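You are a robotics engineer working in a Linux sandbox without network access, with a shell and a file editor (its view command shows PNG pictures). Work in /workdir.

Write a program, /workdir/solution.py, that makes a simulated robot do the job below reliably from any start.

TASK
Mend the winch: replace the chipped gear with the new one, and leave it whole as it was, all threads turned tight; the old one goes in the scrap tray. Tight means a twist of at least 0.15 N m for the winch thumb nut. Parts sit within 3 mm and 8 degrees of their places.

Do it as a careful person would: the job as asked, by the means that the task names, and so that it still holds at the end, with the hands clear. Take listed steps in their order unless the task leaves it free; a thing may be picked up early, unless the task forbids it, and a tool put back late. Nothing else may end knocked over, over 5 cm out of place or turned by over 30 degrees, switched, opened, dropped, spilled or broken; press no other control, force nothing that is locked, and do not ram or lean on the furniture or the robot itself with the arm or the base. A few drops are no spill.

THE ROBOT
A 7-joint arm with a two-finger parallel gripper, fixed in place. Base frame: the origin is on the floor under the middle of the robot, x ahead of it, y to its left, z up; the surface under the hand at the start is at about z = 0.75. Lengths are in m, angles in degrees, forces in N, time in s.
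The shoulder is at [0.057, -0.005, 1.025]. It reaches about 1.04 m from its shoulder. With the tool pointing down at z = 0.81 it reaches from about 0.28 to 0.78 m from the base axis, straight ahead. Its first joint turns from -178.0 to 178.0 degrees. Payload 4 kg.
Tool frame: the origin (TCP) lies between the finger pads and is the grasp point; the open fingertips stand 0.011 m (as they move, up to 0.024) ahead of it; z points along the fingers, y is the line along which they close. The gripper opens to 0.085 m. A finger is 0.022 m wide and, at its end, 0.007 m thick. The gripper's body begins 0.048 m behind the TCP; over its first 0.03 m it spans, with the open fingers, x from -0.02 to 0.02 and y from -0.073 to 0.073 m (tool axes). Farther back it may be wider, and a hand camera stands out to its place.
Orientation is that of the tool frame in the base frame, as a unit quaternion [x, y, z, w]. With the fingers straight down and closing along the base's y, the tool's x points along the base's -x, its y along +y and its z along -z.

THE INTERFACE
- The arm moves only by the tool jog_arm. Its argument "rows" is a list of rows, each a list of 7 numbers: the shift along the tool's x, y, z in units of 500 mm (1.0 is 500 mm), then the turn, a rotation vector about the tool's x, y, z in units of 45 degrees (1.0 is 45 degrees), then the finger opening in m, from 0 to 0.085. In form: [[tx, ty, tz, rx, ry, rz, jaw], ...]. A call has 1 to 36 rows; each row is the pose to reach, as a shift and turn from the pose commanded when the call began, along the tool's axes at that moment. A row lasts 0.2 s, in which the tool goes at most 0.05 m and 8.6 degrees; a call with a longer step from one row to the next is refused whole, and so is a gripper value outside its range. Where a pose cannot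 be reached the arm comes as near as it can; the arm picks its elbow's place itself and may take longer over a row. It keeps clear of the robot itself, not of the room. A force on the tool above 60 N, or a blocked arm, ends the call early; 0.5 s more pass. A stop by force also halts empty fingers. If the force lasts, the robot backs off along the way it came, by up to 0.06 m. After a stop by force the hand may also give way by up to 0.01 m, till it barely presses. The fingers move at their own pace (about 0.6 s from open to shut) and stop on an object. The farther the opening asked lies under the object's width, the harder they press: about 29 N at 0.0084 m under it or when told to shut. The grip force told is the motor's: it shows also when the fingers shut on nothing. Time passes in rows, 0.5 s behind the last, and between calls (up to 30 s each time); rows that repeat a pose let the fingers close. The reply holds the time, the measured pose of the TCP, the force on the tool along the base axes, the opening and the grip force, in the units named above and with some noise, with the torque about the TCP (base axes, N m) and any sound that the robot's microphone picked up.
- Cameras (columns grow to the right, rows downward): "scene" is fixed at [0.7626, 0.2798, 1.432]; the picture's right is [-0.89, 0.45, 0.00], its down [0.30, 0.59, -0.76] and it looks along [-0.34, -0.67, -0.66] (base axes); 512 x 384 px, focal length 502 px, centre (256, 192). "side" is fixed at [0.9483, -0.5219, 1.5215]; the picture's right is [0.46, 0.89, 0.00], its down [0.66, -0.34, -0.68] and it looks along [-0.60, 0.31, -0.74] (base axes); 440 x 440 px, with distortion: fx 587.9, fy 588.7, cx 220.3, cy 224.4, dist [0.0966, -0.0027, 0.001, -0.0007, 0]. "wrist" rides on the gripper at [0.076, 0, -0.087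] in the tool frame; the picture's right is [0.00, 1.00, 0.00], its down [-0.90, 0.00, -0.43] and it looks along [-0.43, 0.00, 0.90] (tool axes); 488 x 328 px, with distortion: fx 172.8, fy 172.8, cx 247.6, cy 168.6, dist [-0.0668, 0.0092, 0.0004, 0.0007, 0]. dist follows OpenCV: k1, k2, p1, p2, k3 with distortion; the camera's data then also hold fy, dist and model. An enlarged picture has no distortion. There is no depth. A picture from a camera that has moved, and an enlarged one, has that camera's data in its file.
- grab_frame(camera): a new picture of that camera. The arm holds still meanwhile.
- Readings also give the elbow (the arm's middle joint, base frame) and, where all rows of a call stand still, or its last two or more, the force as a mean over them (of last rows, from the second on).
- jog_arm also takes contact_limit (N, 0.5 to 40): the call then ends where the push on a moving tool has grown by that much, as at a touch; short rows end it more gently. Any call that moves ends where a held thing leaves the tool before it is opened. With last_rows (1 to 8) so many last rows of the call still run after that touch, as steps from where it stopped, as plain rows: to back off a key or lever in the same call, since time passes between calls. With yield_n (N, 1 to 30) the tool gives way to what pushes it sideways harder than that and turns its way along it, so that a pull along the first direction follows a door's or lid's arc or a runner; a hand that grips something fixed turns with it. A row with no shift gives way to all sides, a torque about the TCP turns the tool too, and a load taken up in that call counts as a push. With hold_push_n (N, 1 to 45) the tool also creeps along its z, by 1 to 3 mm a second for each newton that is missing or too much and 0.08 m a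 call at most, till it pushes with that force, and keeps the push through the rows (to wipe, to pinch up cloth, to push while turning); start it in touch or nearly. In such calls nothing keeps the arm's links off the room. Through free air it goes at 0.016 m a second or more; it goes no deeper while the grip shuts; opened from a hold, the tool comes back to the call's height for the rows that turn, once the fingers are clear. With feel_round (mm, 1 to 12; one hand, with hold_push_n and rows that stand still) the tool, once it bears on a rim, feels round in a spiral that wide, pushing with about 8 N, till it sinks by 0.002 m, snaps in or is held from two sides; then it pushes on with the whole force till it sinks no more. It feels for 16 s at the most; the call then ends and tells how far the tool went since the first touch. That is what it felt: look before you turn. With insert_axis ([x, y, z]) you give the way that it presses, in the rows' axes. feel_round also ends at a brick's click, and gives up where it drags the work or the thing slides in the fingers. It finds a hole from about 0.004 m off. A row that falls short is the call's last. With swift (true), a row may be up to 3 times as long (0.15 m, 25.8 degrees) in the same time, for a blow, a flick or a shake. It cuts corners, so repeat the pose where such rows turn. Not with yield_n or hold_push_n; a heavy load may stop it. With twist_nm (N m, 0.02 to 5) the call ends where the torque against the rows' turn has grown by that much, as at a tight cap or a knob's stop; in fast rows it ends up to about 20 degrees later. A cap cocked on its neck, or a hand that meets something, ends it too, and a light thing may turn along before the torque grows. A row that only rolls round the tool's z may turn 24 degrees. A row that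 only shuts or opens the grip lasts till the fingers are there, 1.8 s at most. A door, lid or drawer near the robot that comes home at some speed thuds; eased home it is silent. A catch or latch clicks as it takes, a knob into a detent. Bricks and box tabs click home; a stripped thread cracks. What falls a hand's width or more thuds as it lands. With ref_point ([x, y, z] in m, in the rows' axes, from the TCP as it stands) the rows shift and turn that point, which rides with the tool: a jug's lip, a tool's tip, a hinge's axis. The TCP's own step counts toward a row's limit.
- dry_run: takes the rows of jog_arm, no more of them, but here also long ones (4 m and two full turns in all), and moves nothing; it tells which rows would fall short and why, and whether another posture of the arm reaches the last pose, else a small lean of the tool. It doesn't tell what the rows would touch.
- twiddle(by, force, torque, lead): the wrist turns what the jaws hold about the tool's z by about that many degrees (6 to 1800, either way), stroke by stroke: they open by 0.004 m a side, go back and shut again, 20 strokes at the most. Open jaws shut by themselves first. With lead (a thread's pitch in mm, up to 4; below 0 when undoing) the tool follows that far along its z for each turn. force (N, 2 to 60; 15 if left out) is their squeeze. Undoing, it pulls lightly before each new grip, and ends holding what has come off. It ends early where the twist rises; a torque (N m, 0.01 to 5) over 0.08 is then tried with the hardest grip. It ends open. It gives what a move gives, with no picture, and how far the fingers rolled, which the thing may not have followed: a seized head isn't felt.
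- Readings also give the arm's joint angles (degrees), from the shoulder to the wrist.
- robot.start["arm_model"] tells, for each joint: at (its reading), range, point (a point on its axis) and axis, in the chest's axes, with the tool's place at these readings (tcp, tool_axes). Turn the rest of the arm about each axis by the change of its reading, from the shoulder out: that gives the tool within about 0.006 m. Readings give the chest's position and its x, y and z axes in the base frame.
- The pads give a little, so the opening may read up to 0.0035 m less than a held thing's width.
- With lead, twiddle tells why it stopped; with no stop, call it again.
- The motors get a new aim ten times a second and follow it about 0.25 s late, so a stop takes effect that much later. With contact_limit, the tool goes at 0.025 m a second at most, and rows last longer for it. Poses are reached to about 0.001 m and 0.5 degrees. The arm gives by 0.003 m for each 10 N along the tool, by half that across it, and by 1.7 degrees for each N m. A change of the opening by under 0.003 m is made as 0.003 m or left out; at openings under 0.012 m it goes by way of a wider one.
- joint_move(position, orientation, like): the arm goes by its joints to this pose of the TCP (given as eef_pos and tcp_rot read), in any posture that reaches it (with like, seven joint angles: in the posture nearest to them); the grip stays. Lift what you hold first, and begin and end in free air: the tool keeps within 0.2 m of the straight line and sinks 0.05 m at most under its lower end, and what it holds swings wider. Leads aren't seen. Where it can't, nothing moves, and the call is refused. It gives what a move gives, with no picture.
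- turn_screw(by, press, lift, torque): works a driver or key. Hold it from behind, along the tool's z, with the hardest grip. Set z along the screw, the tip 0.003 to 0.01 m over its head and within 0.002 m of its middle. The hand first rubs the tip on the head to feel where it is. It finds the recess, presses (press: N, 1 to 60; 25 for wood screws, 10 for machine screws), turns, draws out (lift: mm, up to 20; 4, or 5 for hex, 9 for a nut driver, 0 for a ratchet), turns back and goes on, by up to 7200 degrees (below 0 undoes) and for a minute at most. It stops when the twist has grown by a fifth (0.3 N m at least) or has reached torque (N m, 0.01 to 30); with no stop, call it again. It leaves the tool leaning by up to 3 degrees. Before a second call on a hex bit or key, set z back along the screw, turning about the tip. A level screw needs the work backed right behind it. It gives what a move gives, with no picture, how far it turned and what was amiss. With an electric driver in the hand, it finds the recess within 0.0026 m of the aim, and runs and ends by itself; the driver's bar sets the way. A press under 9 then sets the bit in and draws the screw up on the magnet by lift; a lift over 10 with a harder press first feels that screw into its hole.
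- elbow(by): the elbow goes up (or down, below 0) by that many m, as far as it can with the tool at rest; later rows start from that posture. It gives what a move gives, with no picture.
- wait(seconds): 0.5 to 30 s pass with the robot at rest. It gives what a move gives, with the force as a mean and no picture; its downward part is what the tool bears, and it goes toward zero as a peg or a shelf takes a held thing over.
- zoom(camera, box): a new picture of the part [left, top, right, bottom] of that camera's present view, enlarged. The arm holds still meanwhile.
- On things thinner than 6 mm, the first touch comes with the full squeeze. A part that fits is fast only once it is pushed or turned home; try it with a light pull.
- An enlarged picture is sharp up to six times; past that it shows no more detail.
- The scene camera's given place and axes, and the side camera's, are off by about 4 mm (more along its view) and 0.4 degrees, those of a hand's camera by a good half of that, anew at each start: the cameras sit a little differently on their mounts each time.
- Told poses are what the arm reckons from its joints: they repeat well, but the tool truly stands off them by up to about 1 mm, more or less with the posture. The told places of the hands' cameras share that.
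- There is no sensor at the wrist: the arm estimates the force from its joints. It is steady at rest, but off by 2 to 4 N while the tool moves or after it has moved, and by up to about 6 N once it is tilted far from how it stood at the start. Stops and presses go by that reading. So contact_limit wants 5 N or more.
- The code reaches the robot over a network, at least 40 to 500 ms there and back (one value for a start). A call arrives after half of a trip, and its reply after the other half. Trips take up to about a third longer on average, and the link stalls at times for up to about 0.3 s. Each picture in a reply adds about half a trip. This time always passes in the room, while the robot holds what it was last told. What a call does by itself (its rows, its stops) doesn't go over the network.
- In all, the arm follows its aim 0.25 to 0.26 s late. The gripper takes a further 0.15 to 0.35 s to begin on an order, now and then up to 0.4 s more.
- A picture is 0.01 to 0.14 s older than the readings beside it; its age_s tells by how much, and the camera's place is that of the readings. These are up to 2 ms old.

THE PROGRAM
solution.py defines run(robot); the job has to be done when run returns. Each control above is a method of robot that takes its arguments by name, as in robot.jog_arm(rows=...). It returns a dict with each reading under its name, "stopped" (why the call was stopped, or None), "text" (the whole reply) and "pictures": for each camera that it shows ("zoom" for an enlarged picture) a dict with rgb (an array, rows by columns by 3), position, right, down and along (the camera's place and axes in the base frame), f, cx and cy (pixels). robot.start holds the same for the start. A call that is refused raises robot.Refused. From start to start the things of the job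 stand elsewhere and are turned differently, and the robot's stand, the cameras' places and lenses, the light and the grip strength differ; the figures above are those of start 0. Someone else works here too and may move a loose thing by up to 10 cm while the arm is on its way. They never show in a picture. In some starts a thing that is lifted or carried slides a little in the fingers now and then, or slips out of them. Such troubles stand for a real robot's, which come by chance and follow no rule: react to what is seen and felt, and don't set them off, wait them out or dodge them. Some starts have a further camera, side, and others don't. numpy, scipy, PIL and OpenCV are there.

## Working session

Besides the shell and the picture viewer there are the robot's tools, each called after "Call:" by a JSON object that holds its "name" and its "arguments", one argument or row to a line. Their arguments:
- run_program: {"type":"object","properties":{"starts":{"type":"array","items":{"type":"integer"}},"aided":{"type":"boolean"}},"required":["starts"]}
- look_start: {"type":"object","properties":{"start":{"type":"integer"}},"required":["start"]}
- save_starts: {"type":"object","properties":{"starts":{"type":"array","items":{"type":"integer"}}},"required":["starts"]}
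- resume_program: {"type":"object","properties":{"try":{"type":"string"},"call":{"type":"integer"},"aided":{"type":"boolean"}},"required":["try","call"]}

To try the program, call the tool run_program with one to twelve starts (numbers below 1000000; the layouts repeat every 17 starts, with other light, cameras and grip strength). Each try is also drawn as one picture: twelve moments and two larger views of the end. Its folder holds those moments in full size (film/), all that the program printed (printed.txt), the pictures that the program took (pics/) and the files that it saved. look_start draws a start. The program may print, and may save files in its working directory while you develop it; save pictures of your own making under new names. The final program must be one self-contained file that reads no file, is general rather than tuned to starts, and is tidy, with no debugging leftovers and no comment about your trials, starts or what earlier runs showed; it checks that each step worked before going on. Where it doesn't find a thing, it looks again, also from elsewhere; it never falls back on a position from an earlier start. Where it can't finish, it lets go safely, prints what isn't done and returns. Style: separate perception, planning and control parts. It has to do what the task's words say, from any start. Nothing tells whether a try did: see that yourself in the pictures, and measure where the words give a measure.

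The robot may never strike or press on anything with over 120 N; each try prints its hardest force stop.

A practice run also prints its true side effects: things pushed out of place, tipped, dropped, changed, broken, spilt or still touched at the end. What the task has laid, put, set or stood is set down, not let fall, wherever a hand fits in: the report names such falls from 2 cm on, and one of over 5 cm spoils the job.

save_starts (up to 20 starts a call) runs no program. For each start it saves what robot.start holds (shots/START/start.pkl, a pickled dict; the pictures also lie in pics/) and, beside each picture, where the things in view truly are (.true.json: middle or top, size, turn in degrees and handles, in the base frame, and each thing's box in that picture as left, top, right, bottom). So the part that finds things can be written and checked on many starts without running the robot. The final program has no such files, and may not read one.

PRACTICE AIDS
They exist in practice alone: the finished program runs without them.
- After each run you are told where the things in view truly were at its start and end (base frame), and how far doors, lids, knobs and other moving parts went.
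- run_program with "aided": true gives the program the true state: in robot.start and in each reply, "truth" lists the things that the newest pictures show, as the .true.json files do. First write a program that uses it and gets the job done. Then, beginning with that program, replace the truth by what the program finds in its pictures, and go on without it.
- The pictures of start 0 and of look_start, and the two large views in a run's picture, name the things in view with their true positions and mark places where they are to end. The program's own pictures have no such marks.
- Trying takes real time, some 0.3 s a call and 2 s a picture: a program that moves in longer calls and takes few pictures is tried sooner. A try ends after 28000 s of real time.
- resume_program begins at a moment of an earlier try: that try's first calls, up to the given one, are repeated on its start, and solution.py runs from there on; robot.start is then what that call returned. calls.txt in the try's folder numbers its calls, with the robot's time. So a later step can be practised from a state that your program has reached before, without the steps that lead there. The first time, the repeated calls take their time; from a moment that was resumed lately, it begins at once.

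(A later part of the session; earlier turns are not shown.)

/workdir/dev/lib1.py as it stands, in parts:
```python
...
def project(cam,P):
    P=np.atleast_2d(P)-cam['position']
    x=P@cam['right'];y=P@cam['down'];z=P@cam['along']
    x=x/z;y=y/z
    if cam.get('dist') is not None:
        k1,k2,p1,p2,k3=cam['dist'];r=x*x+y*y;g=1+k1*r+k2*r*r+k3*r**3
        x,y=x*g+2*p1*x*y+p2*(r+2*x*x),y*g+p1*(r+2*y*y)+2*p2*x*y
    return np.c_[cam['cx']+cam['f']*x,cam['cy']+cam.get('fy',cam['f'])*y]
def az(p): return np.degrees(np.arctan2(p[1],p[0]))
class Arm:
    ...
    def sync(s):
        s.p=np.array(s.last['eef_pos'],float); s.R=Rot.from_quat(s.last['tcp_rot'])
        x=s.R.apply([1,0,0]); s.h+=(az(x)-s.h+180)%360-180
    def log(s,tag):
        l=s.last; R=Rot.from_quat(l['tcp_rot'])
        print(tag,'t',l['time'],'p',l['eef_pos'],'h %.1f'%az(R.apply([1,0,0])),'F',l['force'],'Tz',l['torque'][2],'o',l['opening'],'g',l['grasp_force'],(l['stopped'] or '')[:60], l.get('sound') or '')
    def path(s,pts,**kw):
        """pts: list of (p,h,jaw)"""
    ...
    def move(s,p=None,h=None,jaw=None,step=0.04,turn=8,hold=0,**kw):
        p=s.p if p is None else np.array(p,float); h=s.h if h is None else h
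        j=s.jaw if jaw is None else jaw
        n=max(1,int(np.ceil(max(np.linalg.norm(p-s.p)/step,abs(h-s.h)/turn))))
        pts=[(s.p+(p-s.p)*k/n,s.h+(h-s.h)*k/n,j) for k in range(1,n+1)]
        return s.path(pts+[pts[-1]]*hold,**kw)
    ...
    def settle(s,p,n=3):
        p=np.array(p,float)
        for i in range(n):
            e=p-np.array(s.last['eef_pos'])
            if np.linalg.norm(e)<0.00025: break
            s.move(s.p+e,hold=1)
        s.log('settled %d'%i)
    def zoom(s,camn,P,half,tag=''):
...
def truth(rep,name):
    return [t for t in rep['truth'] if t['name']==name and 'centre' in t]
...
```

```bash
cd /workdir; d=$(ls -d runs/* | tail -1); grep -v "settled\|0.06, -0.52" $d/printed.txt | cut -c1-190 | head -48
```

```text
regrip t 532.6 p [0.2538, -0.4948, 0.8382] h -0.2 F [0.6, -2.2, -2.3] Tz -0.02 o 0.0112 g 33.8  
pushturn t 535.6 p [0.2543, -0.4949, 0.8303] h 15.2 F [1.2, -1.2, 4.6] Tz -0.25 o 0.0112 g 34.0  
   truth new gear [0.254, -0.495, 0.8] 168.0 0
down t 537.1 p [0.2545, -0.4949, 0.8303] h 15.5 F [1.3, -3.0, 0.8] Tz -0.21 o 0.0112 g 33.7 stopped in row 3: the force on the tool changed by as much a 
   truth new gear [0.254, -0.495, 0.801] 168.0 0
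   truth new gear [0.254, -0.495, 0.8] 168.0 0
drum grip t 548.2 p [0.2596, -0.5903, 0.794] h 0.3 F [-0.1, -1.3, -1.7] Tz 0.16 o 0.0235 g 33.5  
   truth drum gear [0.26, -0.59, 0.866] 180.0 2
drum down t 560.0 p [0.2176, -0.4948, 0.8298] h 5.0 F [1.4, -2.3, 0.7] Tz 0.15 o 0.0235 g 33.5 stopped in row 23: the force on the tool changed by as much  
   truth new gear [0.254, -0.495, 0.8] 168.0 0
   truth drum gear [0.218, -0.495, 0.801] -175.0 1
   truth new gear [0.254, -0.495, 0.8] 168.0 0
   truth drum gear [0.218, -0.495, 0.8] -175.0 0
bar grip t 569.3 p [0.1592, -0.6096, 0.7755] h -0.2 F [0.4, -1.8, -0.4] Tz 0.08 o 0.02 g 33.4  
   truth bridge bar [0.159, -0.61, 0.87] 180.0 0
bar down t 579.9 p [0.2425, -0.4947, 0.8415] h -0.2 F [1.2, -1.9, 1.7] Tz 0.0 o 0.02 g 34.1 stopped in row 16: the force on the tool changed by as much  
   truth bridge bar [0.242, -0.495, 0.821] 180.0 0
   truth bridge bar [0.242, -0.495, 0.821] 180.0 0
nut grip t 591.5 p [0.2901, -0.3855, 0.7778] h 92.4 F [1.1, -1.6, -1.4] Tz 0.21 o 0.0253 g 34.2  
nut down t 600.3 p [0.3137, -0.4954, 0.8597] h 92.4 F [1.1, -3.0, -0.4] Tz 0.16 o 0.0253 g 34.1 stopped in row 9: the force on the tool changed by as much a 
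   truth winch thumb nut [0.314, -0.495, 0.839] -102.0 0
turned t 608.6 p [0.314, -0.495, 0.8586] h 152.6 F [0.6, -2.6, -0.9] Tz 0.11 o 0.0253 g 34.1  
   truth winch thumb nut [0.314, -0.495, 0.838] -42.0 0
turned t 619.7 p [0.3133, -0.4954, 0.8586] h 23.9 F [0.9, -3.1, -1.2] Tz 0.14 o 0.0253 g 30.5 stopped in row 9: the torque grew by the amount asked; the c 
   truth winch thumb nut [0.314, -0.495, 0.838] -110.0 0
time: 619.7
eef_pos: [0.3133, -0.4954, 0.8586]
tcp_rot: [0.978, 0.207, 0.0, 0.0]
force: [0.9, -3.1, -1.2]
torque: [0.49, 0.29, 0.14]
opening: 0.0253
grasp_force: 30.5
joint angles: [-93.1, 62.5, -69.6, 76.7, 58.0, 78.7, 48.6]
elbow: [0.03, -0.3699, 1.224]
joints allow a turn about the tool's z of: [300.0, -130.0]
chest position: [-0.0, 0.0001, 1.0249]
chest axes: [[1.0, 0.0, 0.0], [0.0, 1.0, 0.0], [0.0, 0.0, 1.0]]
stopped in row 9: the torque grew by the amount asked; the commanded pose is now the measured one
more t 620.9 p [0.3133, -0.4953, 0.8586] h 22.6 F [1.7, -2.7, -1.8] Tz 0.08 o 0.0253 g 30.1  
   [0.38, 0.2, 0.08] ['mean force'] 0]]
more t 622.1 p [0.3133, -0.4953, 0.8586] h 21.3 F [1.4, -2.0, -1.6] Tz 0.06 o 0.0253 g 30.1  
   [0.36, 0.09, 0.06] ['mean force'] 0]]
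more t 623.4 p [0.3133, -0.4953, 0.8585] h 19.5 F [0.2, -2.2, -1.5] Tz 0.11 o 0.0253 g 30.1  
   [0.39, -0.12, 0.11] ['mean force'] 0]]
more t 624.6 p [0.3133, -0.4953, 0.8585] h 18.2 F [0.7, -2.0, -1.7] Tz 0.11 o 0.0253 g 30.6  
   [0.42, 0.05, 0.11] ['mean force'] 0]]
more t 625.7 p [0.3133, -0.4953, 0.8585] h 16.7 F [1.0, -1.9, -2.3] Tz 0.16 o 0.0253 g 30.8  
   [0.45, 0.16, 0.16] ['mean force'] 0]]
```

```bash
cd /workdir; tail -1 runs/010_start4/calls.txt; cat dev/lib1.py > solution.py; cat >> solution.py <<'EOF'
def run(robot):
    a=Arm(robot,jaw=0.015)
    T=np.array([0.3137,-0.495]); A=az(T)
    def nut():
        r=robot.grab_frame(camera='side'); t=[t for t in truth(r,'winch thumb nut') if t['centre'][0]>0.3][0]; return t['foot_top_z'],t['yaw']
    for i in range(5):
        a.move(jaw=0.038); a.move([*T,0.858-0.00083*i],hold=0); a.move(h=A+150,turn=22); a.move(jaw=0.0); 
        a.move([*T,a.p[2]-0.00083],h=A-150,turn=8.5,twist_nm=0.6); a.log('turned'); print(nut())
        if a.last['stopped']: break
    a.move(jaw=0.038);  a.move(h=A+150,turn=22); a.move(jaw=0.0)
    for i in range(40):
        a.move(h=a.h-7,turn=3.5,hold=2,twist_nm=0.5); l=a.last; print(i,round(a.h,1),'%.1f'%az(Rot.from_quat(l['tcp_rot']).apply([1,0,0])),l['torque'][2],l['opening'],nut(),(l['stopped'] or '')[:30],l['text'].split('chest axes')[1][50:][-60:])
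EOF
```

```text
464 636.3 s grab_frame
```

Call:
{"name": "resume_program", "arguments": {
  "try": "010_start4",
  "call": 464,
  "aided": true
}}

```text
start 4: the program ran to its end; ended at 784 s after 113 calls; force stops 0; side effects: winch nut0 is still touched; picture: runs/011_start4/film.png
truly, at the start (base frame, m): new gear middle [0.384, -0.369, 0.764], turned 148.0 degrees; drum gear middle [0.218, -0.495, 0.8], turned 180.0 degrees; bridge bar middle [0.242, -0.495, 0.821], turned 180.0 degrees; winch thumb nut middle [0.314, -0.495, 0.833], turned 180.0 degrees; winch thumb nut middle [0.17, -0.495, 0.833], turned 180.0 degrees; chipped gear middle [0.254, -0.495, 0.8], turned 180.0 degrees; scrap tray top [0.162, -0.382, 0.754], turned 171.0 degrees; scrap tray middle [0.162, -0.382, 0.762], turned 171.0 degrees; dynamo crank middle [0.336, -0.607, 0.818], turned to 0.0 degrees (shut 0.0, open 360.0); hand dynamo middle [0.37, -0.61, 0.773], turned 175.0 degrees; propeller middle [0.221, -0.739, 0.81], turned -172.0 degrees; fan switch middle [0.127, -0.763, 0.776], turned to -14.0 degrees (shut -14.0, open 14.0)
truly, at the end (base frame, m): new gear middle [0.254, -0.495, 0.8], turned 168.0 degrees; drum gear middle [0.218, -0.495, 0.8], turned -175.0 degrees; bridge bar middle [0.242, -0.495, 0.821], turned 180.0 degrees; winch thumb nut middle [0.314, -0.495, 0.833], turned -112.0 degrees; winch thumb nut middle [0.06, -0.52, 0.757], turned -75.0 degrees; chipped gear middle [0.161, -0.383, 0.768], turned 180.0 degrees; scrap tray top [0.162, -0.382, 0.754], turned 171.0 degrees; dynamo crank middle [0.336, -0.607, 0.818], turned to 0.0 degrees (shut 0.0, open 360.0); hand dynamo middle [0.37, -0.61, 0.773], turned 175.0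 degrees; scrap tray middle [0.162, -0.382, 0.762], turned 171.0 degrees; propeller middle [0.221, -0.739, 0.81], turned -172.0 degrees; propeller middle [0.34, -0.808, 0.812], turned 138.0 degrees; battery fan model middle [0.185, -0.785, 0.786], turned -172.0 degrees; fan switch middle [0.127, -0.763, 0.776], turned to -14.0 degrees (shut -14.0, open 14.0); plywood board middle [0.62, -0.4, 0.754], turned 166.0 degrees; cross screwdriver middle [0.63, -0.65, 0.765], turned -105.0 degrees
truly, parts that move: dynamo crank turns from 0 (shut) to 360 (open) degrees: 0 at the start, 0 to 0 on the way, 0 at the end; fan switch turns from -14 (shut) to 14 (open) degrees: -14 at the start, -14 to -14 on the way, -14 at the end; fan second spring slides from 0 (shut) to 9 (open) mm: 8.4 at the start, 8.4 to 8.4 on the way, 8.4 at the end
  
([0.828, 0.842], 108.0)
turned t 715.1 p [0.3134, -0.4951, 0.8537] h 152.3 F [1.4, -4.5, -0.3] Tz -0.11 o 0.0253 g 34.0  
([0.827, 0.841], 168.0)
0 85.4 85.4 0.13 0.0253 ([0.827, 0.841], 161.0)  0]]
1 78.4 78.2 0.14 0.0253 ([0.827, 0.841], 154.0)  0]]
2 71.4 71.2 -0.11 0.0253 ([0.827, 0.841], 147.0)  0]]
3 64.4 64.0 -0.04 0.0253 ([0.827, 0.841], 140.0)  0]]
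4 57.4 57.3 0.05 0.0253 ([0.827, 0.841], 133.0)  0]]
5 50.4 50.1 0.12 0.0253 ([0.827, 0.841], 126.0)  0]]
6 43.4 43.3 0.05 0.0253 ([0.827, 0.841], 119.0)  0]]
7 36.4 36.0 0.1 0.0253 ([0.827, 0.841], 112.0)  0]]
8 29.4 29.4 0.0 0.0253 ([0.827, 0.841], 105.0)  0]]
9 22.4 22.1 0.03 0.0253 ([0.826, 0.84], 98.0)  0]]
10 15.4 15.3 -0.07 0.0253 ([0.826, 0.84], 91.0)  0]]
11 8.4 8.4 0.08 0.0253 ([0.826, 0.84], 84.0)  0]]
12 1.4 1.1 0.22 0.0253 ([0.826, 0.84], 77.0)  0]]
13 -5.6 -6.0 0.17 0.0253 ([0.826, 0.84], 70.0)  0]]
14 -12.6 -12.7 0.21 0.0253 ([0.826, 0.84], 63.0)  0]]
15 -19.6 -19.8 0.02 0.0253 ([0.826, 0.84], 56.0)  0]]
16 -26.6 -26.7 0.29 0.0253 ([0.826, 0.84], 49.0)  0]]
17 -33.6 -33.8 -0.01 0.0253 ([0.826, 0.84], 42.0)  0]]
18 -40.6 -40.9 -0.02 0.0253 ([0.826, 0.84], 35.0)  0]]
19 -47.6 -47.8 0.27 0.0253 ([0.826, 0.84], 28.0)  0]]
20 -54.6 -54.9 0.23 0.0253 ([0.826, 0.84], 21.0)  0]]
21 -61.6 -62.0 0.1 0.0253 ([0.826, 0.84], 14.0)  1, -0.0001, 1.0]]
22 -68.6 -68.7 0.14 0.0253 ([0.826, 0.84], 7.0)  001, 1.0]]
23 -75.6 -75.9 0.18 0.0253 ([0.826, 0.84], 0.0)  001, 1.0]]
24 -82.6 -82.6 0.1 0.0253 ([0.826, 0.84], -7.0)  0]]
25 -89.6 -89.7 0.12 0.0253 ([0.826, 0.84], -14.0)  001, 1.0]]
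26 -96.6 -96.9 0.06 0.0253 ([0.826, 0.84], -21.0)  001, 1.0]]
27 -103.6 -103.6 0.05 0.0253 ([0.826, 0.84], -28.0)  0]]
28 -110.6 -110.9 0.06 0.0253 ([0.826, 0.84], -35.0)  001, 1.0]]
29 -117.6 -117.8 0.09 0.0253 ([0.826, 0.84], -42.0)  0]]
30 -124.6 -124.8 0.11 0.0253 ([0.826, 0.84], -49.0)  0]]
31 -131.6 -132.0 0.07 0.0253 ([0.826, 0.84], -56.0)  1, -0.0001, 1.0]]
32 -138.6 -138.5 0.21 0.0253 ([0.826, 0.84], -63.0)  1, -0.0001, 1.0]]
33 -145.6 -145.8 -0.05 0.0253 ([0.826, 0.84], -70.0)  1, -0.0001, 1.0]]
34 -152.6 -152.6 0.09 0.0253 ([0.826, 0.84], -77.0)  1, -0.0001, 1.0]]
35 -159.6 -159.7 0.12 0.0253 ([0.826, 0.84], -84.0)  1, -0.0001, 1.0]]
36 -166.6 -166.8 0.03 0.0253 ([0.826, 0.84], -91.0)  1, -0.0002, 1.0]]
37 -173.6 -173.6 0.15 0.0253 ([0.826, 0.84], -98.0)  1, -0.0002, 1.0]]
38 -180.6 179.3 0.1 0.0253 ([0.826, 0.84], -105.0)  1, -0.0001, 1.0]]
39 -187.6 172.2 0.13 0.0253 ([0.826, 0.84], -112.0)  1, -0.0001, 1.0]]
```

```bash
cd /workdir; tail -1 runs/011_start4/calls.txt; cat dev/lib1.py > solution.py; cat >> solution.py <<'EOF'
def run(robot):
    a=Arm(robot,jaw=0.015)
    T=np.array([0.3137,-0.495]); A=az(T)
    def nut():
        r=robot.grab_frame(camera='side'); t=[t for t in truth(r,'winch thumb nut') if t['centre'][0]>0.3][0]; return t['foot_top_z'][0],t['yaw']
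    a.move(jaw=0.038);  a.move(h=A+100,turn=22); a.move(jaw=0.0)
    a.move(h=a.h-30)
    for i in range(40):
        a.move(h=a.h-4,turn=2,hold=2); l=a.last; print(i,'%.1f %.1f'%(a.h,az(Rot.from_quat(l['tcp_rot']).apply([1,0,0]))),l['torque'][2],l['opening'],nut(),(l['stopped'] or '')[:30],[x for x in l['text'].split('\n')[11:] if 'chest' not in x] or '')
EOF
```

```text
577 783.9 s grab_frame
```

Call:
{"name": "resume_program", "arguments": {
  "try": "011_start4",
  "call": 577,
  "aided": true
}}

```text
start 4: the program ran to its end; ended at 853 s after 84 calls; force stops 0; side effects: winch nut0 is still touched; picture: runs/012_start4/film.png
truly, at the start (base frame, m): new gear middle [0.384, -0.369, 0.764], turned 148.0 degrees; drum gear middle [0.218, -0.495, 0.8], turned 180.0 degrees; bridge bar middle [0.242, -0.495, 0.821], turned 180.0 degrees; winch thumb nut middle [0.314, -0.495, 0.833], turned 180.0 degrees; winch thumb nut middle [0.17, -0.495, 0.833], turned 180.0 degrees; chipped gear middle [0.254, -0.495, 0.8], turned 180.0 degrees; scrap tray top [0.162, -0.382, 0.754], turned 171.0 degrees; scrap tray middle [0.162, -0.382, 0.762], turned 171.0 degrees; dynamo crank middle [0.336, -0.607, 0.818], turned to 0.0 degrees (shut 0.0, open 360.0); hand dynamo middle [0.37, -0.61, 0.773], turned 175.0 degrees; propeller middle [0.221, -0.739, 0.81], turned -172.0 degrees; fan switch middle [0.127, -0.763, 0.776], turned to -14.0 degrees (shut -14.0, open 14.0)
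truly, at the end (base frame, m): new gear middle [0.254, -0.495, 0.8], turned 168.0 degrees; drum gear middle [0.218, -0.495, 0.8], turned -175.0 degrees; bridge bar middle [0.242, -0.495, 0.821], turned 180.0 degrees; winch thumb nut middle [0.314, -0.495, 0.833], turned -144.0 degrees; winch thumb nut middle [0.06, -0.52, 0.757], turned -75.0 degrees; chipped gear middle [0.161, -0.383, 0.768], turned 180.0 degrees; scrap tray top [0.162, -0.382, 0.754], turned 171.0 degrees; dynamo crank middle [0.336, -0.607, 0.818], turned to 0.0 degrees (shut 0.0, open 360.0); hand dynamo middle [0.37, -0.61, 0.773], turned 175.0 degrees; scrap tray middle [0.162, -0.382, 0.762], turned 171.0 degrees; propeller middle [0.221, -0.739, 0.81], turned -172.0 degrees; battery fan model middle [0.185, -0.785, 0.786], turned -172.0 degrees; plywood board middle [0.62, -0.4, 0.754], turned 166.0 degrees; fan switch middle [0.127, -0.763, 0.776], turned to -14.0 degrees (shut -14.0, open 14.0); cross screwdriver middle [0.63, -0.65, 0.765], turned -105.0 degrees; round motor middle [-0.067, -0.696, 0.756], turned 180.0 degrees
truly, parts that move: dynamo crank turns from 0 (shut) to 360 (open) degrees: 0 at the start, 0 to 0 on the way, 0 at the end; fan switch turns from -14 (shut) to 14 (open) degrees: -14 at the start, -14 to -14 on the way, -14 at the end
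0 8.4 8.4 0.0 0.0253 (0.826, -128.0)  
1 4.4 4.8 0.05 0.0253 (0.826, -129.0)  
2 0.4 0.7 0.4 0.0253 (0.826, -132.0)  
3 -3.6 -3.1 0.36 0.0255 (0.826, -135.0)  
4 -7.6 -7.0 0.24 0.0255 (0.826, -137.0)  
5 -11.6 -11.4 0.54 0.0255 (0.826, -137.0)  
6 -15.6 -15.4 0.34 0.026 (0.826, -137.0)  
7 -19.6 -19.3 0.15 0.026 (0.826, -138.0)  
8 -23.6 -23.4 0.04 0.026 (0.826, -138.0)  
9 -27.6 -27.5 0.05 0.0255 (0.826, -138.0)  
10 -31.6 -31.6 0.23 0.0253 (0.826, -138.0)  
11 -35.6 -35.2 0.23 0.0253 (0.826, -138.0)  
12 -39.6 -39.2 0.19 0.0255 (0.826, -139.0)  
13 -43.6 -43.1 0.23 0.0255 (0.826, -139.0)  
14 -47.6 -47.5 0.27 0.026 (0.826, -139.0)  
15 -51.6 -51.3 0.28 0.026 (0.826, -140.0)  
16 -55.6 -55.5 0.08 0.0255 (0.826, -140.0)  
17 -59.6 -59.7 0.1 0.0255 (0.826, -140.0)  
18 -63.6 -63.3 0.31 0.0253 (0.826, -140.0)  
19 -67.6 -67.3 0.49 0.0253 (0.826, -140.0)  
20 -71.6 -71.2 0.37 0.0255 (0.826, -140.0)  
21 -75.6 -75.2 0.4 0.026 (0.826, -141.0)  
22 -79.6 -79.4 0.11 0.026 (0.826, -141.0)  
23 -83.6 -83.4 0.2 0.026 (0.826, -141.0)  
24 -87.6 -87.6 0.05 0.0255 (0.826, -141.0)  
25 -91.6 -91.6 -0.07 0.0255 (0.826, -141.0)  
26 -95.6 -95.5 0.09 0.0253 (0.826, -141.0)  
27 -99.6 -99.2 0.24 0.0253 (0.826, -142.0)  
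28 -103.6 -103.2 0.37 0.0255 (0.826, -142.0)  
29 -107.6 -107.2 0.22 0.026 (0.826, -142.0)  
30 -111.6 -111.2 0.09 0.026 (0.826, -143.0)  
31 -115.6 -115.3 -0.02 0.026 (0.826, -143.0)  
32 -119.6 -119.6 0.18 0.0255 (0.826, -143.0)  
33 -123.6 -123.4 0.13 0.0255 (0.826, -143.0)  
34 -127.6 -127.4 0.23 0.0253 (0.826, -143.0)  
35 -131.6 -131.3 0.23 0.0253 (0.826, -143.0)  
36 -135.6 -135.2 0.39 0.0255 (0.826, -144.0)  
37 -139.6 -139.0 0.36 0.026 (0.826, -144.0)  
38 -143.6 -143.3 0.19 0.026 (0.826, -144.0)  
39 -147.6 -147.4 0.16 0.026 (0.826, -144.0)
```

```bash
cd /workdir; tail -1 runs/012_start4/calls.txt; cat dev/lib1.py > solution.py; cat >> solution.py <<'EOF'
def run(robot):
    a=Arm(robot,jaw=0.0)
    T=np.array([0.3137,-0.495]); A=az(T)
    def nut(k=0):
        r=robot.grab_frame(camera='side'); t=[t for t in truth(r,'winch thumb nut') if (t['centre'][0]>0.3)!=k][0]; return t['foot_top_z'][0],t['yaw']
    def tz(): return np.mean([robot.wait(seconds=0.5)['torque'][2] for i in range(2)])
    def hd(): return az(Rot.from_quat(a.last['tcp_rot']).apply([1,0,0]))
    a.move(jaw=0.038);  a.move(h=A+100,turn=22)
    for i in range(8):
        t0=tz(); a.move(jaw=0.0); t1=tz(); o=a.last['opening']
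        a.move(h=a.h-2.5,turn=1.25,hold=2); t2=tz(); h2=hd(); o2=a.last['opening']; a.move(jaw=0.038); t3=tz()
        print('%.1f open %.2f grip %.2f turned %.2f released %.2f -> %.2f  back %.2f'%(a.h,t0,t1,t2,t3,t2-t3,h2-hd()),o,o2,nut())
    N=np.array([0.0600,-0.5198]); T=np.array([0.1698,-0.4946]); A=az(T)
    a.z(0.89); a.move([*N,0.89],A+150); a.z(0.7775,step=0.02,hold=1); a.settle([*N,0.7775]); a.move(jaw=0); a.z(0.89)
    a.move([*T,0.89]); a.z(0.871,hold=1); a.settle([*T,0.871]); a.z(0.854,step=0.002,contact_limit=6); a.log('nut down'); print(nut(1))
    z=a.p[2]
    for i in range(7):
        if i: a.move(jaw=0.0)
        a.move(h=A-150,turn=22)
        a.move(jaw=0.038); a.move(h=A+150,turn=22); a.move([*T,z-0.00083*(i+1)]); print(nut(1))
    for i in range(16):
        a.move(jaw=0.0); 
        a.move(h=a.h-(25 if i==0 else 6),turn=3,hold=2); t2=tz(); o2=a.last['opening']; a.move(jaw=0.038); t3=tz()
        print('%.1f turned %.2f released %.2f -> %.2f'%(a.h,t2,t3,t2-t3),o2,nut(1))
    r=robot.twiddle(by=120,force=30,torque=0.2,lead=1.0); print(r['text'].split('chest axes')[1][50:],nut(1))
EOF
```

```text
661 853.4 s grab_frame
```

Call:
{"name": "resume_program", "arguments": {
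  "try": "012_start4",
  "call": 661,
  "aided": true
}}

```text
start 4: the program crashed; ended at 1181 s after 266 calls; force stops 0; side effects: none; picture: runs/013_start4/film.png
truly, at the start (base frame, m): new gear middle [0.384, -0.369, 0.764], turned 148.0 degrees; drum gear middle [0.218, -0.495, 0.8], turned 180.0 degrees; bridge bar middle [0.242, -0.495, 0.821], turned 180.0 degrees; winch thumb nut middle [0.314, -0.495, 0.833], turned 180.0 degrees; winch thumb nut middle [0.17, -0.495, 0.833], turned 180.0 degrees; chipped gear middle [0.254, -0.495, 0.8], turned 180.0 degrees; scrap tray top [0.162, -0.382, 0.754], turned 171.0 degrees; scrap tray middle [0.162, -0.382, 0.762], turned 171.0 degrees; dynamo crank middle [0.336, -0.607, 0.818], turned to 0.0 degrees (shut 0.0, open 360.0); hand dynamo middle [0.37, -0.61, 0.773], turned 175.0 degrees; propeller middle [0.221, -0.739, 0.81], turned -172.0 degrees; fan switch middle [0.127, -0.763, 0.776], turned to -14.0 degrees (shut -14.0, open 14.0)
truly, at the end (base frame, m): new gear middle [0.254, -0.495, 0.8], turned 168.0 degrees; drum gear middle [0.218, -0.495, 0.8], turned -175.0 degrees; bridge bar middle [0.242, -0.495, 0.821], turned 180.0 degrees; winch thumb nut middle [0.314, -0.495, 0.833], turned -144.0 degrees; winch thumb nut middle [0.17, -0.495, 0.833], turned -111.0 degrees; chipped gear middle [0.161, -0.383, 0.768], turned 180.0 degrees; scrap tray top [0.162, -0.382, 0.754], turned 171.0 degrees; scrap tray middle [0.162, -0.382, 0.762], turned 171.0 degrees; dynamo crank middle [0.336, -0.607, 0.818], turned to 0.0 degrees (shut 0.0, open 360.0); hand dynamo middle [0.37, -0.61, 0.773], turned 175.0 degrees; propeller middle [0.221, -0.739, 0.81], turned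 -172.0 degrees; fan switch middle [0.127, -0.763, 0.776], turned to -14.0 degrees (shut -14.0, open 14.0); red motor lead middle [-0.059, -0.651, 0.751]; black motor lead middle [-0.065, -0.651, 0.751]; battery fan model middle [0.185, -0.785, 0.786], turned -172.0 degrees; round motor middle [-0.067, -0.696, 0.756], turned 180.0 degrees
truly, parts that move: dynamo crank turns from 0 (shut) to 360 (open) degrees: 0 at the start, 0 to 0 on the way, 0 at the end; fan switch turns from -14 (shut) to 14 (open) degrees: -14 at the start, -14 to -14 on the way, -14 at the end
 0.22 0.026 0.026 (0.826, -145.0)
29.9 open -0.01 grip -0.03 turned 0.00 released 0.10 -> -0.10  back 0.25 0.026 0.026 (0.826, -145.0)
27.4 open 0.10 grip 0.07 turned 0.08 released 0.15 -> -0.07  back 0.22 0.026 0.0255 (0.826, -145.0)
24.9 open 0.15 grip 0.09 turned -0.07 released 0.05 -> -0.12  back 0.22 0.0255 0.0255 (0.826, -145.0)
22.4 open 0.05 grip -0.08 turned 0.08 released 0.11 -> -0.03  back 0.22 0.0255 0.0253 (0.826, -144.0)
settled 2 t 966.5 p [0.0593, -0.52, 0.7775] h 78.6 F [0.7, -0.2, -1.6] Tz 0.11 o 0.0385 g 0.0  
settled 2 t 973.9 p [0.1693, -0.4943, 0.8708] h 78.7 F [1.2, -2.1, -1.1] Tz -0.07 o 0.026 g 33.9  
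nut down t 976.1 p [0.1697, -0.4948, 0.8592] h 78.7 F [0.4, -3.1, 0.2] Tz 0.16 o 0.026 g 33.9 stopped in row 8: the force on the tool changed by as much a 
(0.832, -75.0)
(0.831, -16.0)
(0.83, 43.0)
(0.829, 102.0)
(0.829, 160.0)
(0.828, -142.0)
(0.827, -83.0)
(0.826, -24.0)
53.9 turned -0.04 released -0.01 -> -0.03 0.0253 (0.826, -50.0)
47.9 turned 0.15 released 0.19 -> -0.04 0.0253 (0.826, -56.0)
41.9 turned 0.10 released 0.04 -> 0.06 0.0253 (0.826, -62.0)
35.9 turned 0.33 released 0.34 -> -0.01 0.0253 (0.826, -68.0)
29.9 turned 0.13 released 0.17 -> -0.04 0.0253 (0.826, -74.0)
23.9 turned 0.34 released 0.12 -> 0.22 0.0253 (0.826, -80.0)
17.9 turned -0.02 released -0.04 -> 0.02 0.0253 (0.826, -86.0)
11.9 turned 0.24 released 0.21 -> 0.04 0.0253 (0.826, -92.0)
5.9 turned 0.20 released -0.10 -> 0.30 0.0253 (0.826, -98.0)
-0.1 turned 0.16 released -0.15 -> 0.31 0.0253 (0.826, -103.0)
-6.1 turned 0.26 released 0.11 -> 0.15 0.0253 (0.826, -107.0)
-12.1 turned 0.24 released 0.08 -> 0.16 0.0255 (0.826, -110.0)
-18.1 turned 0.07 released 0.11 -> -0.04 0.026 (0.826, -111.0)
Traceback (most recent call last):
  File "solution.py", line 124, in run
    print('%.1f turned %.2f released %.2f -> %.2f'%(a.h,t2,t3,t2-t3),o2,nut(1))
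                                                                        ~~~^^^
  File "solution.py", line 105, in nut
    r=robot.grab_frame(camera='side'); t=[t for t in truth(r,'winch thumb nut') if (t['centre'][0]>0.3)!=k][0]; return t['foot_top_z'][0],t['yaw']
                                         ~~~~~~~~~~~~~~~~~~~~~~~~~~~~~~~~~~~~~~~~~~~~~~~~~~~~~~~~~~~~~~~~~~^^^
IndexError: list index out of range
```

```bash
cd /workdir; head -5 runs/013_start4/printed.txt; grep -n "grab_frame" runs/013_start4/calls.txt | sed -n 14,19p; cat dev/lib1.py > solution.py; cat >> solution.py <<'EOF'
def run(robot):
    a=Arm(robot,jaw=0.038)
    T=np.array([0.1698,-0.4946]); A=az(T)
    def nut(k=1):
        r=robot.grab_frame(camera='side'); t=[t for t in truth(r,'winch thumb nut') if (t['centre'][0]>0.3)!=k]; return (t[0]['foot_top_z'][0],t[0]['yaw']) if t else None
    def hd(): return az(robot.zoom(camera='wrist',box=[200,150,280,204])['pictures']['zoom']['right'])
    print(nut())
    r=robot.twiddle(by=240,force=30,torque=0.2,lead=1.0); print(r['time'],r['text'].split('chest axes')[1][50:],nut(1)); a.last=r; a.sync(); a.jaw=0.038; a.log('')
    a.move([*T,0.853],A+60)
    for i in range(10):
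        a.move(jaw=0.0); 
        a.move(h=a.h-6,turn=3,hold=2); t2=a.last['torque'][2]; h2=hd(); o2=a.last['opening']; a.move(jaw=0.038,hold=2); t3=a.last['torque'][2]; h3=hd()
        print('%.1f turned %.2f released %.2f -> %.2f   spring %.2f'%(a.h,t2,t3,t2-t3,(h2-h3)/1.7),o2,nut(1))
EOF
```

```text
39.9 open 0.07 grip 0.15 turned 0.19 released 0.09 -> 0.10  back 0.94 0.0255 0.026 (0.826, -145.0)
37.4 open 0.09 grip 0.17 turned 0.39 released 0.24 -> 0.14  back 0.22 0.026 0.026 (0.826, -145.0)
34.9 open 0.24 grip 0.24 turned 0.21 released 0.11 -> 0.10  back 0.22 0.026 0.026 (0.826, -145.0)
32.4 open 0.11 grip 0.15 turned 0.07 released -0.01 -> 0.07  back 0.22 0.026 0.026 (0.826, -145.0)
29.9 open -0.01 grip -0.03 turned 0.00 released 0.10 -> -0.10  back 0.25 0.026 0.026 (0.826, -145.0)
286:286 438.8 s grab_frame
295:295 449.4 s grab_frame
304:304 458.3 s grab_frame
313:313 468.1 s grab_frame
322:322 477.6 s grab_frame
331:331 486.3 s grab_frame
```

```bash
cd /workdir; awk '$2>1050 && $2<1085' runs/013_start4/calls.txt
```

```text
807 1052.1 s jog_arm
808 1052.8 s jog_arm
809 1052.9 s grab_frame
810 1054.3 s jog_arm
811 1059.0 s jog_arm
812 1060.2 s jog_arm
813 1065.0 s jog_arm
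814 1065.8 s jog_arm
815 1065.9 s grab_frame
816 1067.1 s jog_arm
817 1069.8 s jog_arm
818 1070.9 s wait
819 1072.0 s wait
820 1073.5 s jog_arm
821 1074.6 s wait
822 1075.6 s wait
823 1075.7 s grab_frame
824 1076.9 s jog_arm
825 1078.3 s jog_arm
826 1079.3 s wait
827 1080.4 s wait
828 1081.5 s jog_arm
829 1082.6 s wait
830 1083.7 s wait
831 1083.7 s grab_frame
```

Call:
{"name": "resume_program", "arguments": {
  "try": "013_start4",
  "call": 815,
  "aided": true
}}

```text
start 4: the program ran to its end; ended at 1126 s after 64 calls; force stops 0; side effects: none; picture: runs/014_start4/film.png
truly, at the start (base frame, m): new gear middle [0.384, -0.369, 0.764], turned 148.0 degrees; drum gear middle [0.218, -0.495, 0.8], turned 180.0 degrees; bridge bar middle [0.242, -0.495, 0.821], turned 180.0 degrees; winch thumb nut middle [0.314, -0.495, 0.833], turned 180.0 degrees; winch thumb nut middle [0.17, -0.495, 0.833], turned 180.0 degrees; chipped gear middle [0.254, -0.495, 0.8], turned 180.0 degrees; scrap tray top [0.162, -0.382, 0.754], turned 171.0 degrees; scrap tray middle [0.162, -0.382, 0.762], turned 171.0 degrees; dynamo crank middle [0.336, -0.607, 0.818], turned to 0.0 degrees (shut 0.0, open 360.0); hand dynamo middle [0.37, -0.61, 0.773], turned 175.0 degrees; propeller middle [0.221, -0.739, 0.81], turned -172.0 degrees; fan switch middle [0.127, -0.763, 0.776], turned to -14.0 degrees (shut -14.0, open 14.0)
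truly, at the end (base frame, m): new gear middle [0.254, -0.495, 0.8], turned 168.0 degrees; drum gear middle [0.218, -0.495, 0.8], turned -175.0 degrees; bridge bar middle [0.242, -0.495, 0.821], turned 180.0 degrees; winch thumb nut middle [0.314, -0.495, 0.833], turned -144.0 degrees; winch thumb nut middle [0.17, -0.495, 0.833], turned -112.0 degrees; chipped gear middle [0.161, -0.383, 0.768], turned 180.0 degrees; scrap tray top [0.162, -0.382, 0.754], turned 171.0 degrees; scrap tray middle [0.162, -0.382, 0.762], turned 171.0 degrees; dynamo crank middle [0.336, -0.607, 0.818], turned to 0.0 degrees (shut 0.0, open 360.0); hand dynamo middle [0.37, -0.61, 0.773], turned 175.0 degrees; propeller middle [0.221, -0.739, 0.81], turned -172.0 degrees; fan switch middle [0.127, -0.763, 0.776], turned to -14.0 degrees (shut -14.0, open 14.0); red motor lead middle [-0.059, -0.651, 0.751]; black motor lead middle [-0.065, -0.651, 0.751]; battery fan model middle [0.185, -0.785, 0.786], turned -172.0 degrees; round motor middle [-0.067, -0.696, 0.756], turned 180.0 degrees
truly, parts that move: dynamo crank turns from 0 (shut) to 360 (open) degrees: 0 at the start, 0 to 0 on the way, 0 at the end; fan switch turns from -14 (shut) to 14 (open) degrees: -14 at the start, -14 to -14 on the way, -14 at the end
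(0.826, -24.0)
1080.6 0]]
fingers rolled: 73.0
strokes: 3
stopped: the twist at the wrist rose to the torque asked for (0.826, -103.0)
 t 1080.6 p [0.169, -0.4949, 0.8533] h 2.3 F [2.0, -0.4, -0.2] Tz 0.05 o 0.0385 g 0.0 the twist at the wrist rose to the torque asked for 
-17.1 turned 0.15 released 0.09 -> 0.06   spring 0.18 0.026 (0.826, -103.0)
-23.1 turned 0.38 released 0.36 -> 0.02   spring 0.01 0.0255 (0.826, -103.0)
-29.1 turned 0.25 released 0.16 -> 0.09   spring 0.01 0.0253 (0.826, -104.0)
-35.1 turned 0.13 released 0.02 -> 0.11   spring 0.32 0.0253 (0.826, -107.0)
-41.1 turned 0.44 released 0.12 -> 0.32   spring 0.30 0.0255 (0.826, -111.0)
-47.1 turned 0.34 released 0.14 -> 0.20   spring 0.01 0.026 (0.826, -111.0)
-53.1 turned 0.38 released 0.22 -> 0.16   spring 0.01 0.026 (0.826, -111.0)
-59.1 turned 0.16 released 0.07 -> 0.09   spring 0.02 0.0255 (0.826, -111.0)
-65.1 turned 0.25 released 0.10 -> 0.15   spring 0.01 0.0253 (0.826, -111.0)
-71.1 turned 0.27 released 0.07 -> 0.20   spring 0.32 0.0255 (0.826, -112.0)
```

```bash
cd /workdir; cat > dev/t3.py <<'EOF'
import pickle,json,glob,sys,numpy as np,cv2
sys.path.insert(0,'dev')
from lib0 import project
import collections
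st=collections.defaultdict(list)
for s in range(17):
    d=pickle.load(open(f'shots/{s}/start.pkl','rb'))
    T={}
    for f in glob.glob(f'shots/{s}/pics/*.true.json'):
        for t in json.load(open(f))['things']:
            if 'centre' in t: T[t['name']]=t
    for cam,p in d['pictures'].items():
        seen={t['name'] for t in json.load(open(f'shots/{s}/pics/000_{cam}.true.json'))['things']}
        b=np.array(T['bridge bar']['centre']); y=np.radians(T['bridge bar']['yaw']); ax=np.array([np.cos(y),np.sin(y),0]); ay=np.array([-ax[1],ax[0],0])
        pts={'bar':b+ax*0.04+[0,0,0.005],'base':b+ax*0.06+ay*0.027-[0,0,0.035],'nut':b+ax*0.08+[0,0,0.019],'gear':np.array(T['new gear']['centre'])+[0,0,0.003],'table':b+ay*0.1+ax*0.04-[0,0,0.071]}
        if 'scrap tray' in seen: pts['tray']=np.array(T['scrap tray']['centre'])
        if 'bridge bar' not in seen: continue
        if 'new gear' not in seen: del pts['gear']
        hsv=cv2.cvtColor(cv2.blur(p['rgb'],(2,2)).astype(np.float32)/255,cv2.COLOR_RGB2HSV)
        for k,P in pts.items():
            u=project(p,P)[0].astype(int)
            if 0<=u[0]<hsv.shape[1] and 0<=u[1]<hsv.shape[0]: st[k,cam].append(hsv[u[1],u[0]])
np.set_printoptions(precision=2,suppress=True,linewidth=200)
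for k,v in sorted(st.items()):
    v=np.array(v); print(k,len(v),'H',np.percentile(v[:,0],[0,15,50,85,100]).round(),'S',np.percentile(v[:,1],[0,15,50,85,100]),'V',np.percentile(v[:,2],[0,50,100]))
ims=[pickle.load(open(f'shots/{s}/start.pkl','rb'))['pictures']['wrist']['rgb'] for s in range(1,17)]
print([i.shape for i in ims][:17], [pickle.load(open(f'shots/{s}/start.pkl','rb'))['pictures']['wrist']['f'] for s in range(1,17)])
ims=[cv2.resize(i,(400,270),interpolation=cv2.INTER_AREA) for i in ims]
cv2.imwrite('v/m.png',np.vstack([np.hstack(ims[k:k+4]) for k in range(0,16,4)])[...,::-1])
EOF
python3 dev/t3.py
cat dev/lib1.py > solution.py; cat >> solution.py <<'EOF'
def run(robot):
    a=Arm(robot)
    s=robot.start['pictures']['scene']
    p=np.array([0.2,-0.42,0.95]); d=p-s['position']; h=az(d)
    while h>az(p)+100: h-=360
    for k,(hh,j) in enumerate(((h+90,0.085),(h+180,0.085),(h+180,0.03))):
        a.move(p,hh,jaw=j,hold=2); a.zoom('scene',p+[0,0,0.06],130); a.shots[-1]+=(a.last,)
    a.move(jaw=0); a.log('shut')
EOF
```

```text
Traceback (most recent call last):
  File "/workdir/dev/t3.py", line 16, in <module>
    if 'scrap tray' in seen: pts['tray']=np.array(T['scrap tray']['centre'])
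                                                  ~^^^^^^^^^^^^^^
KeyError: 'scrap tray'
```

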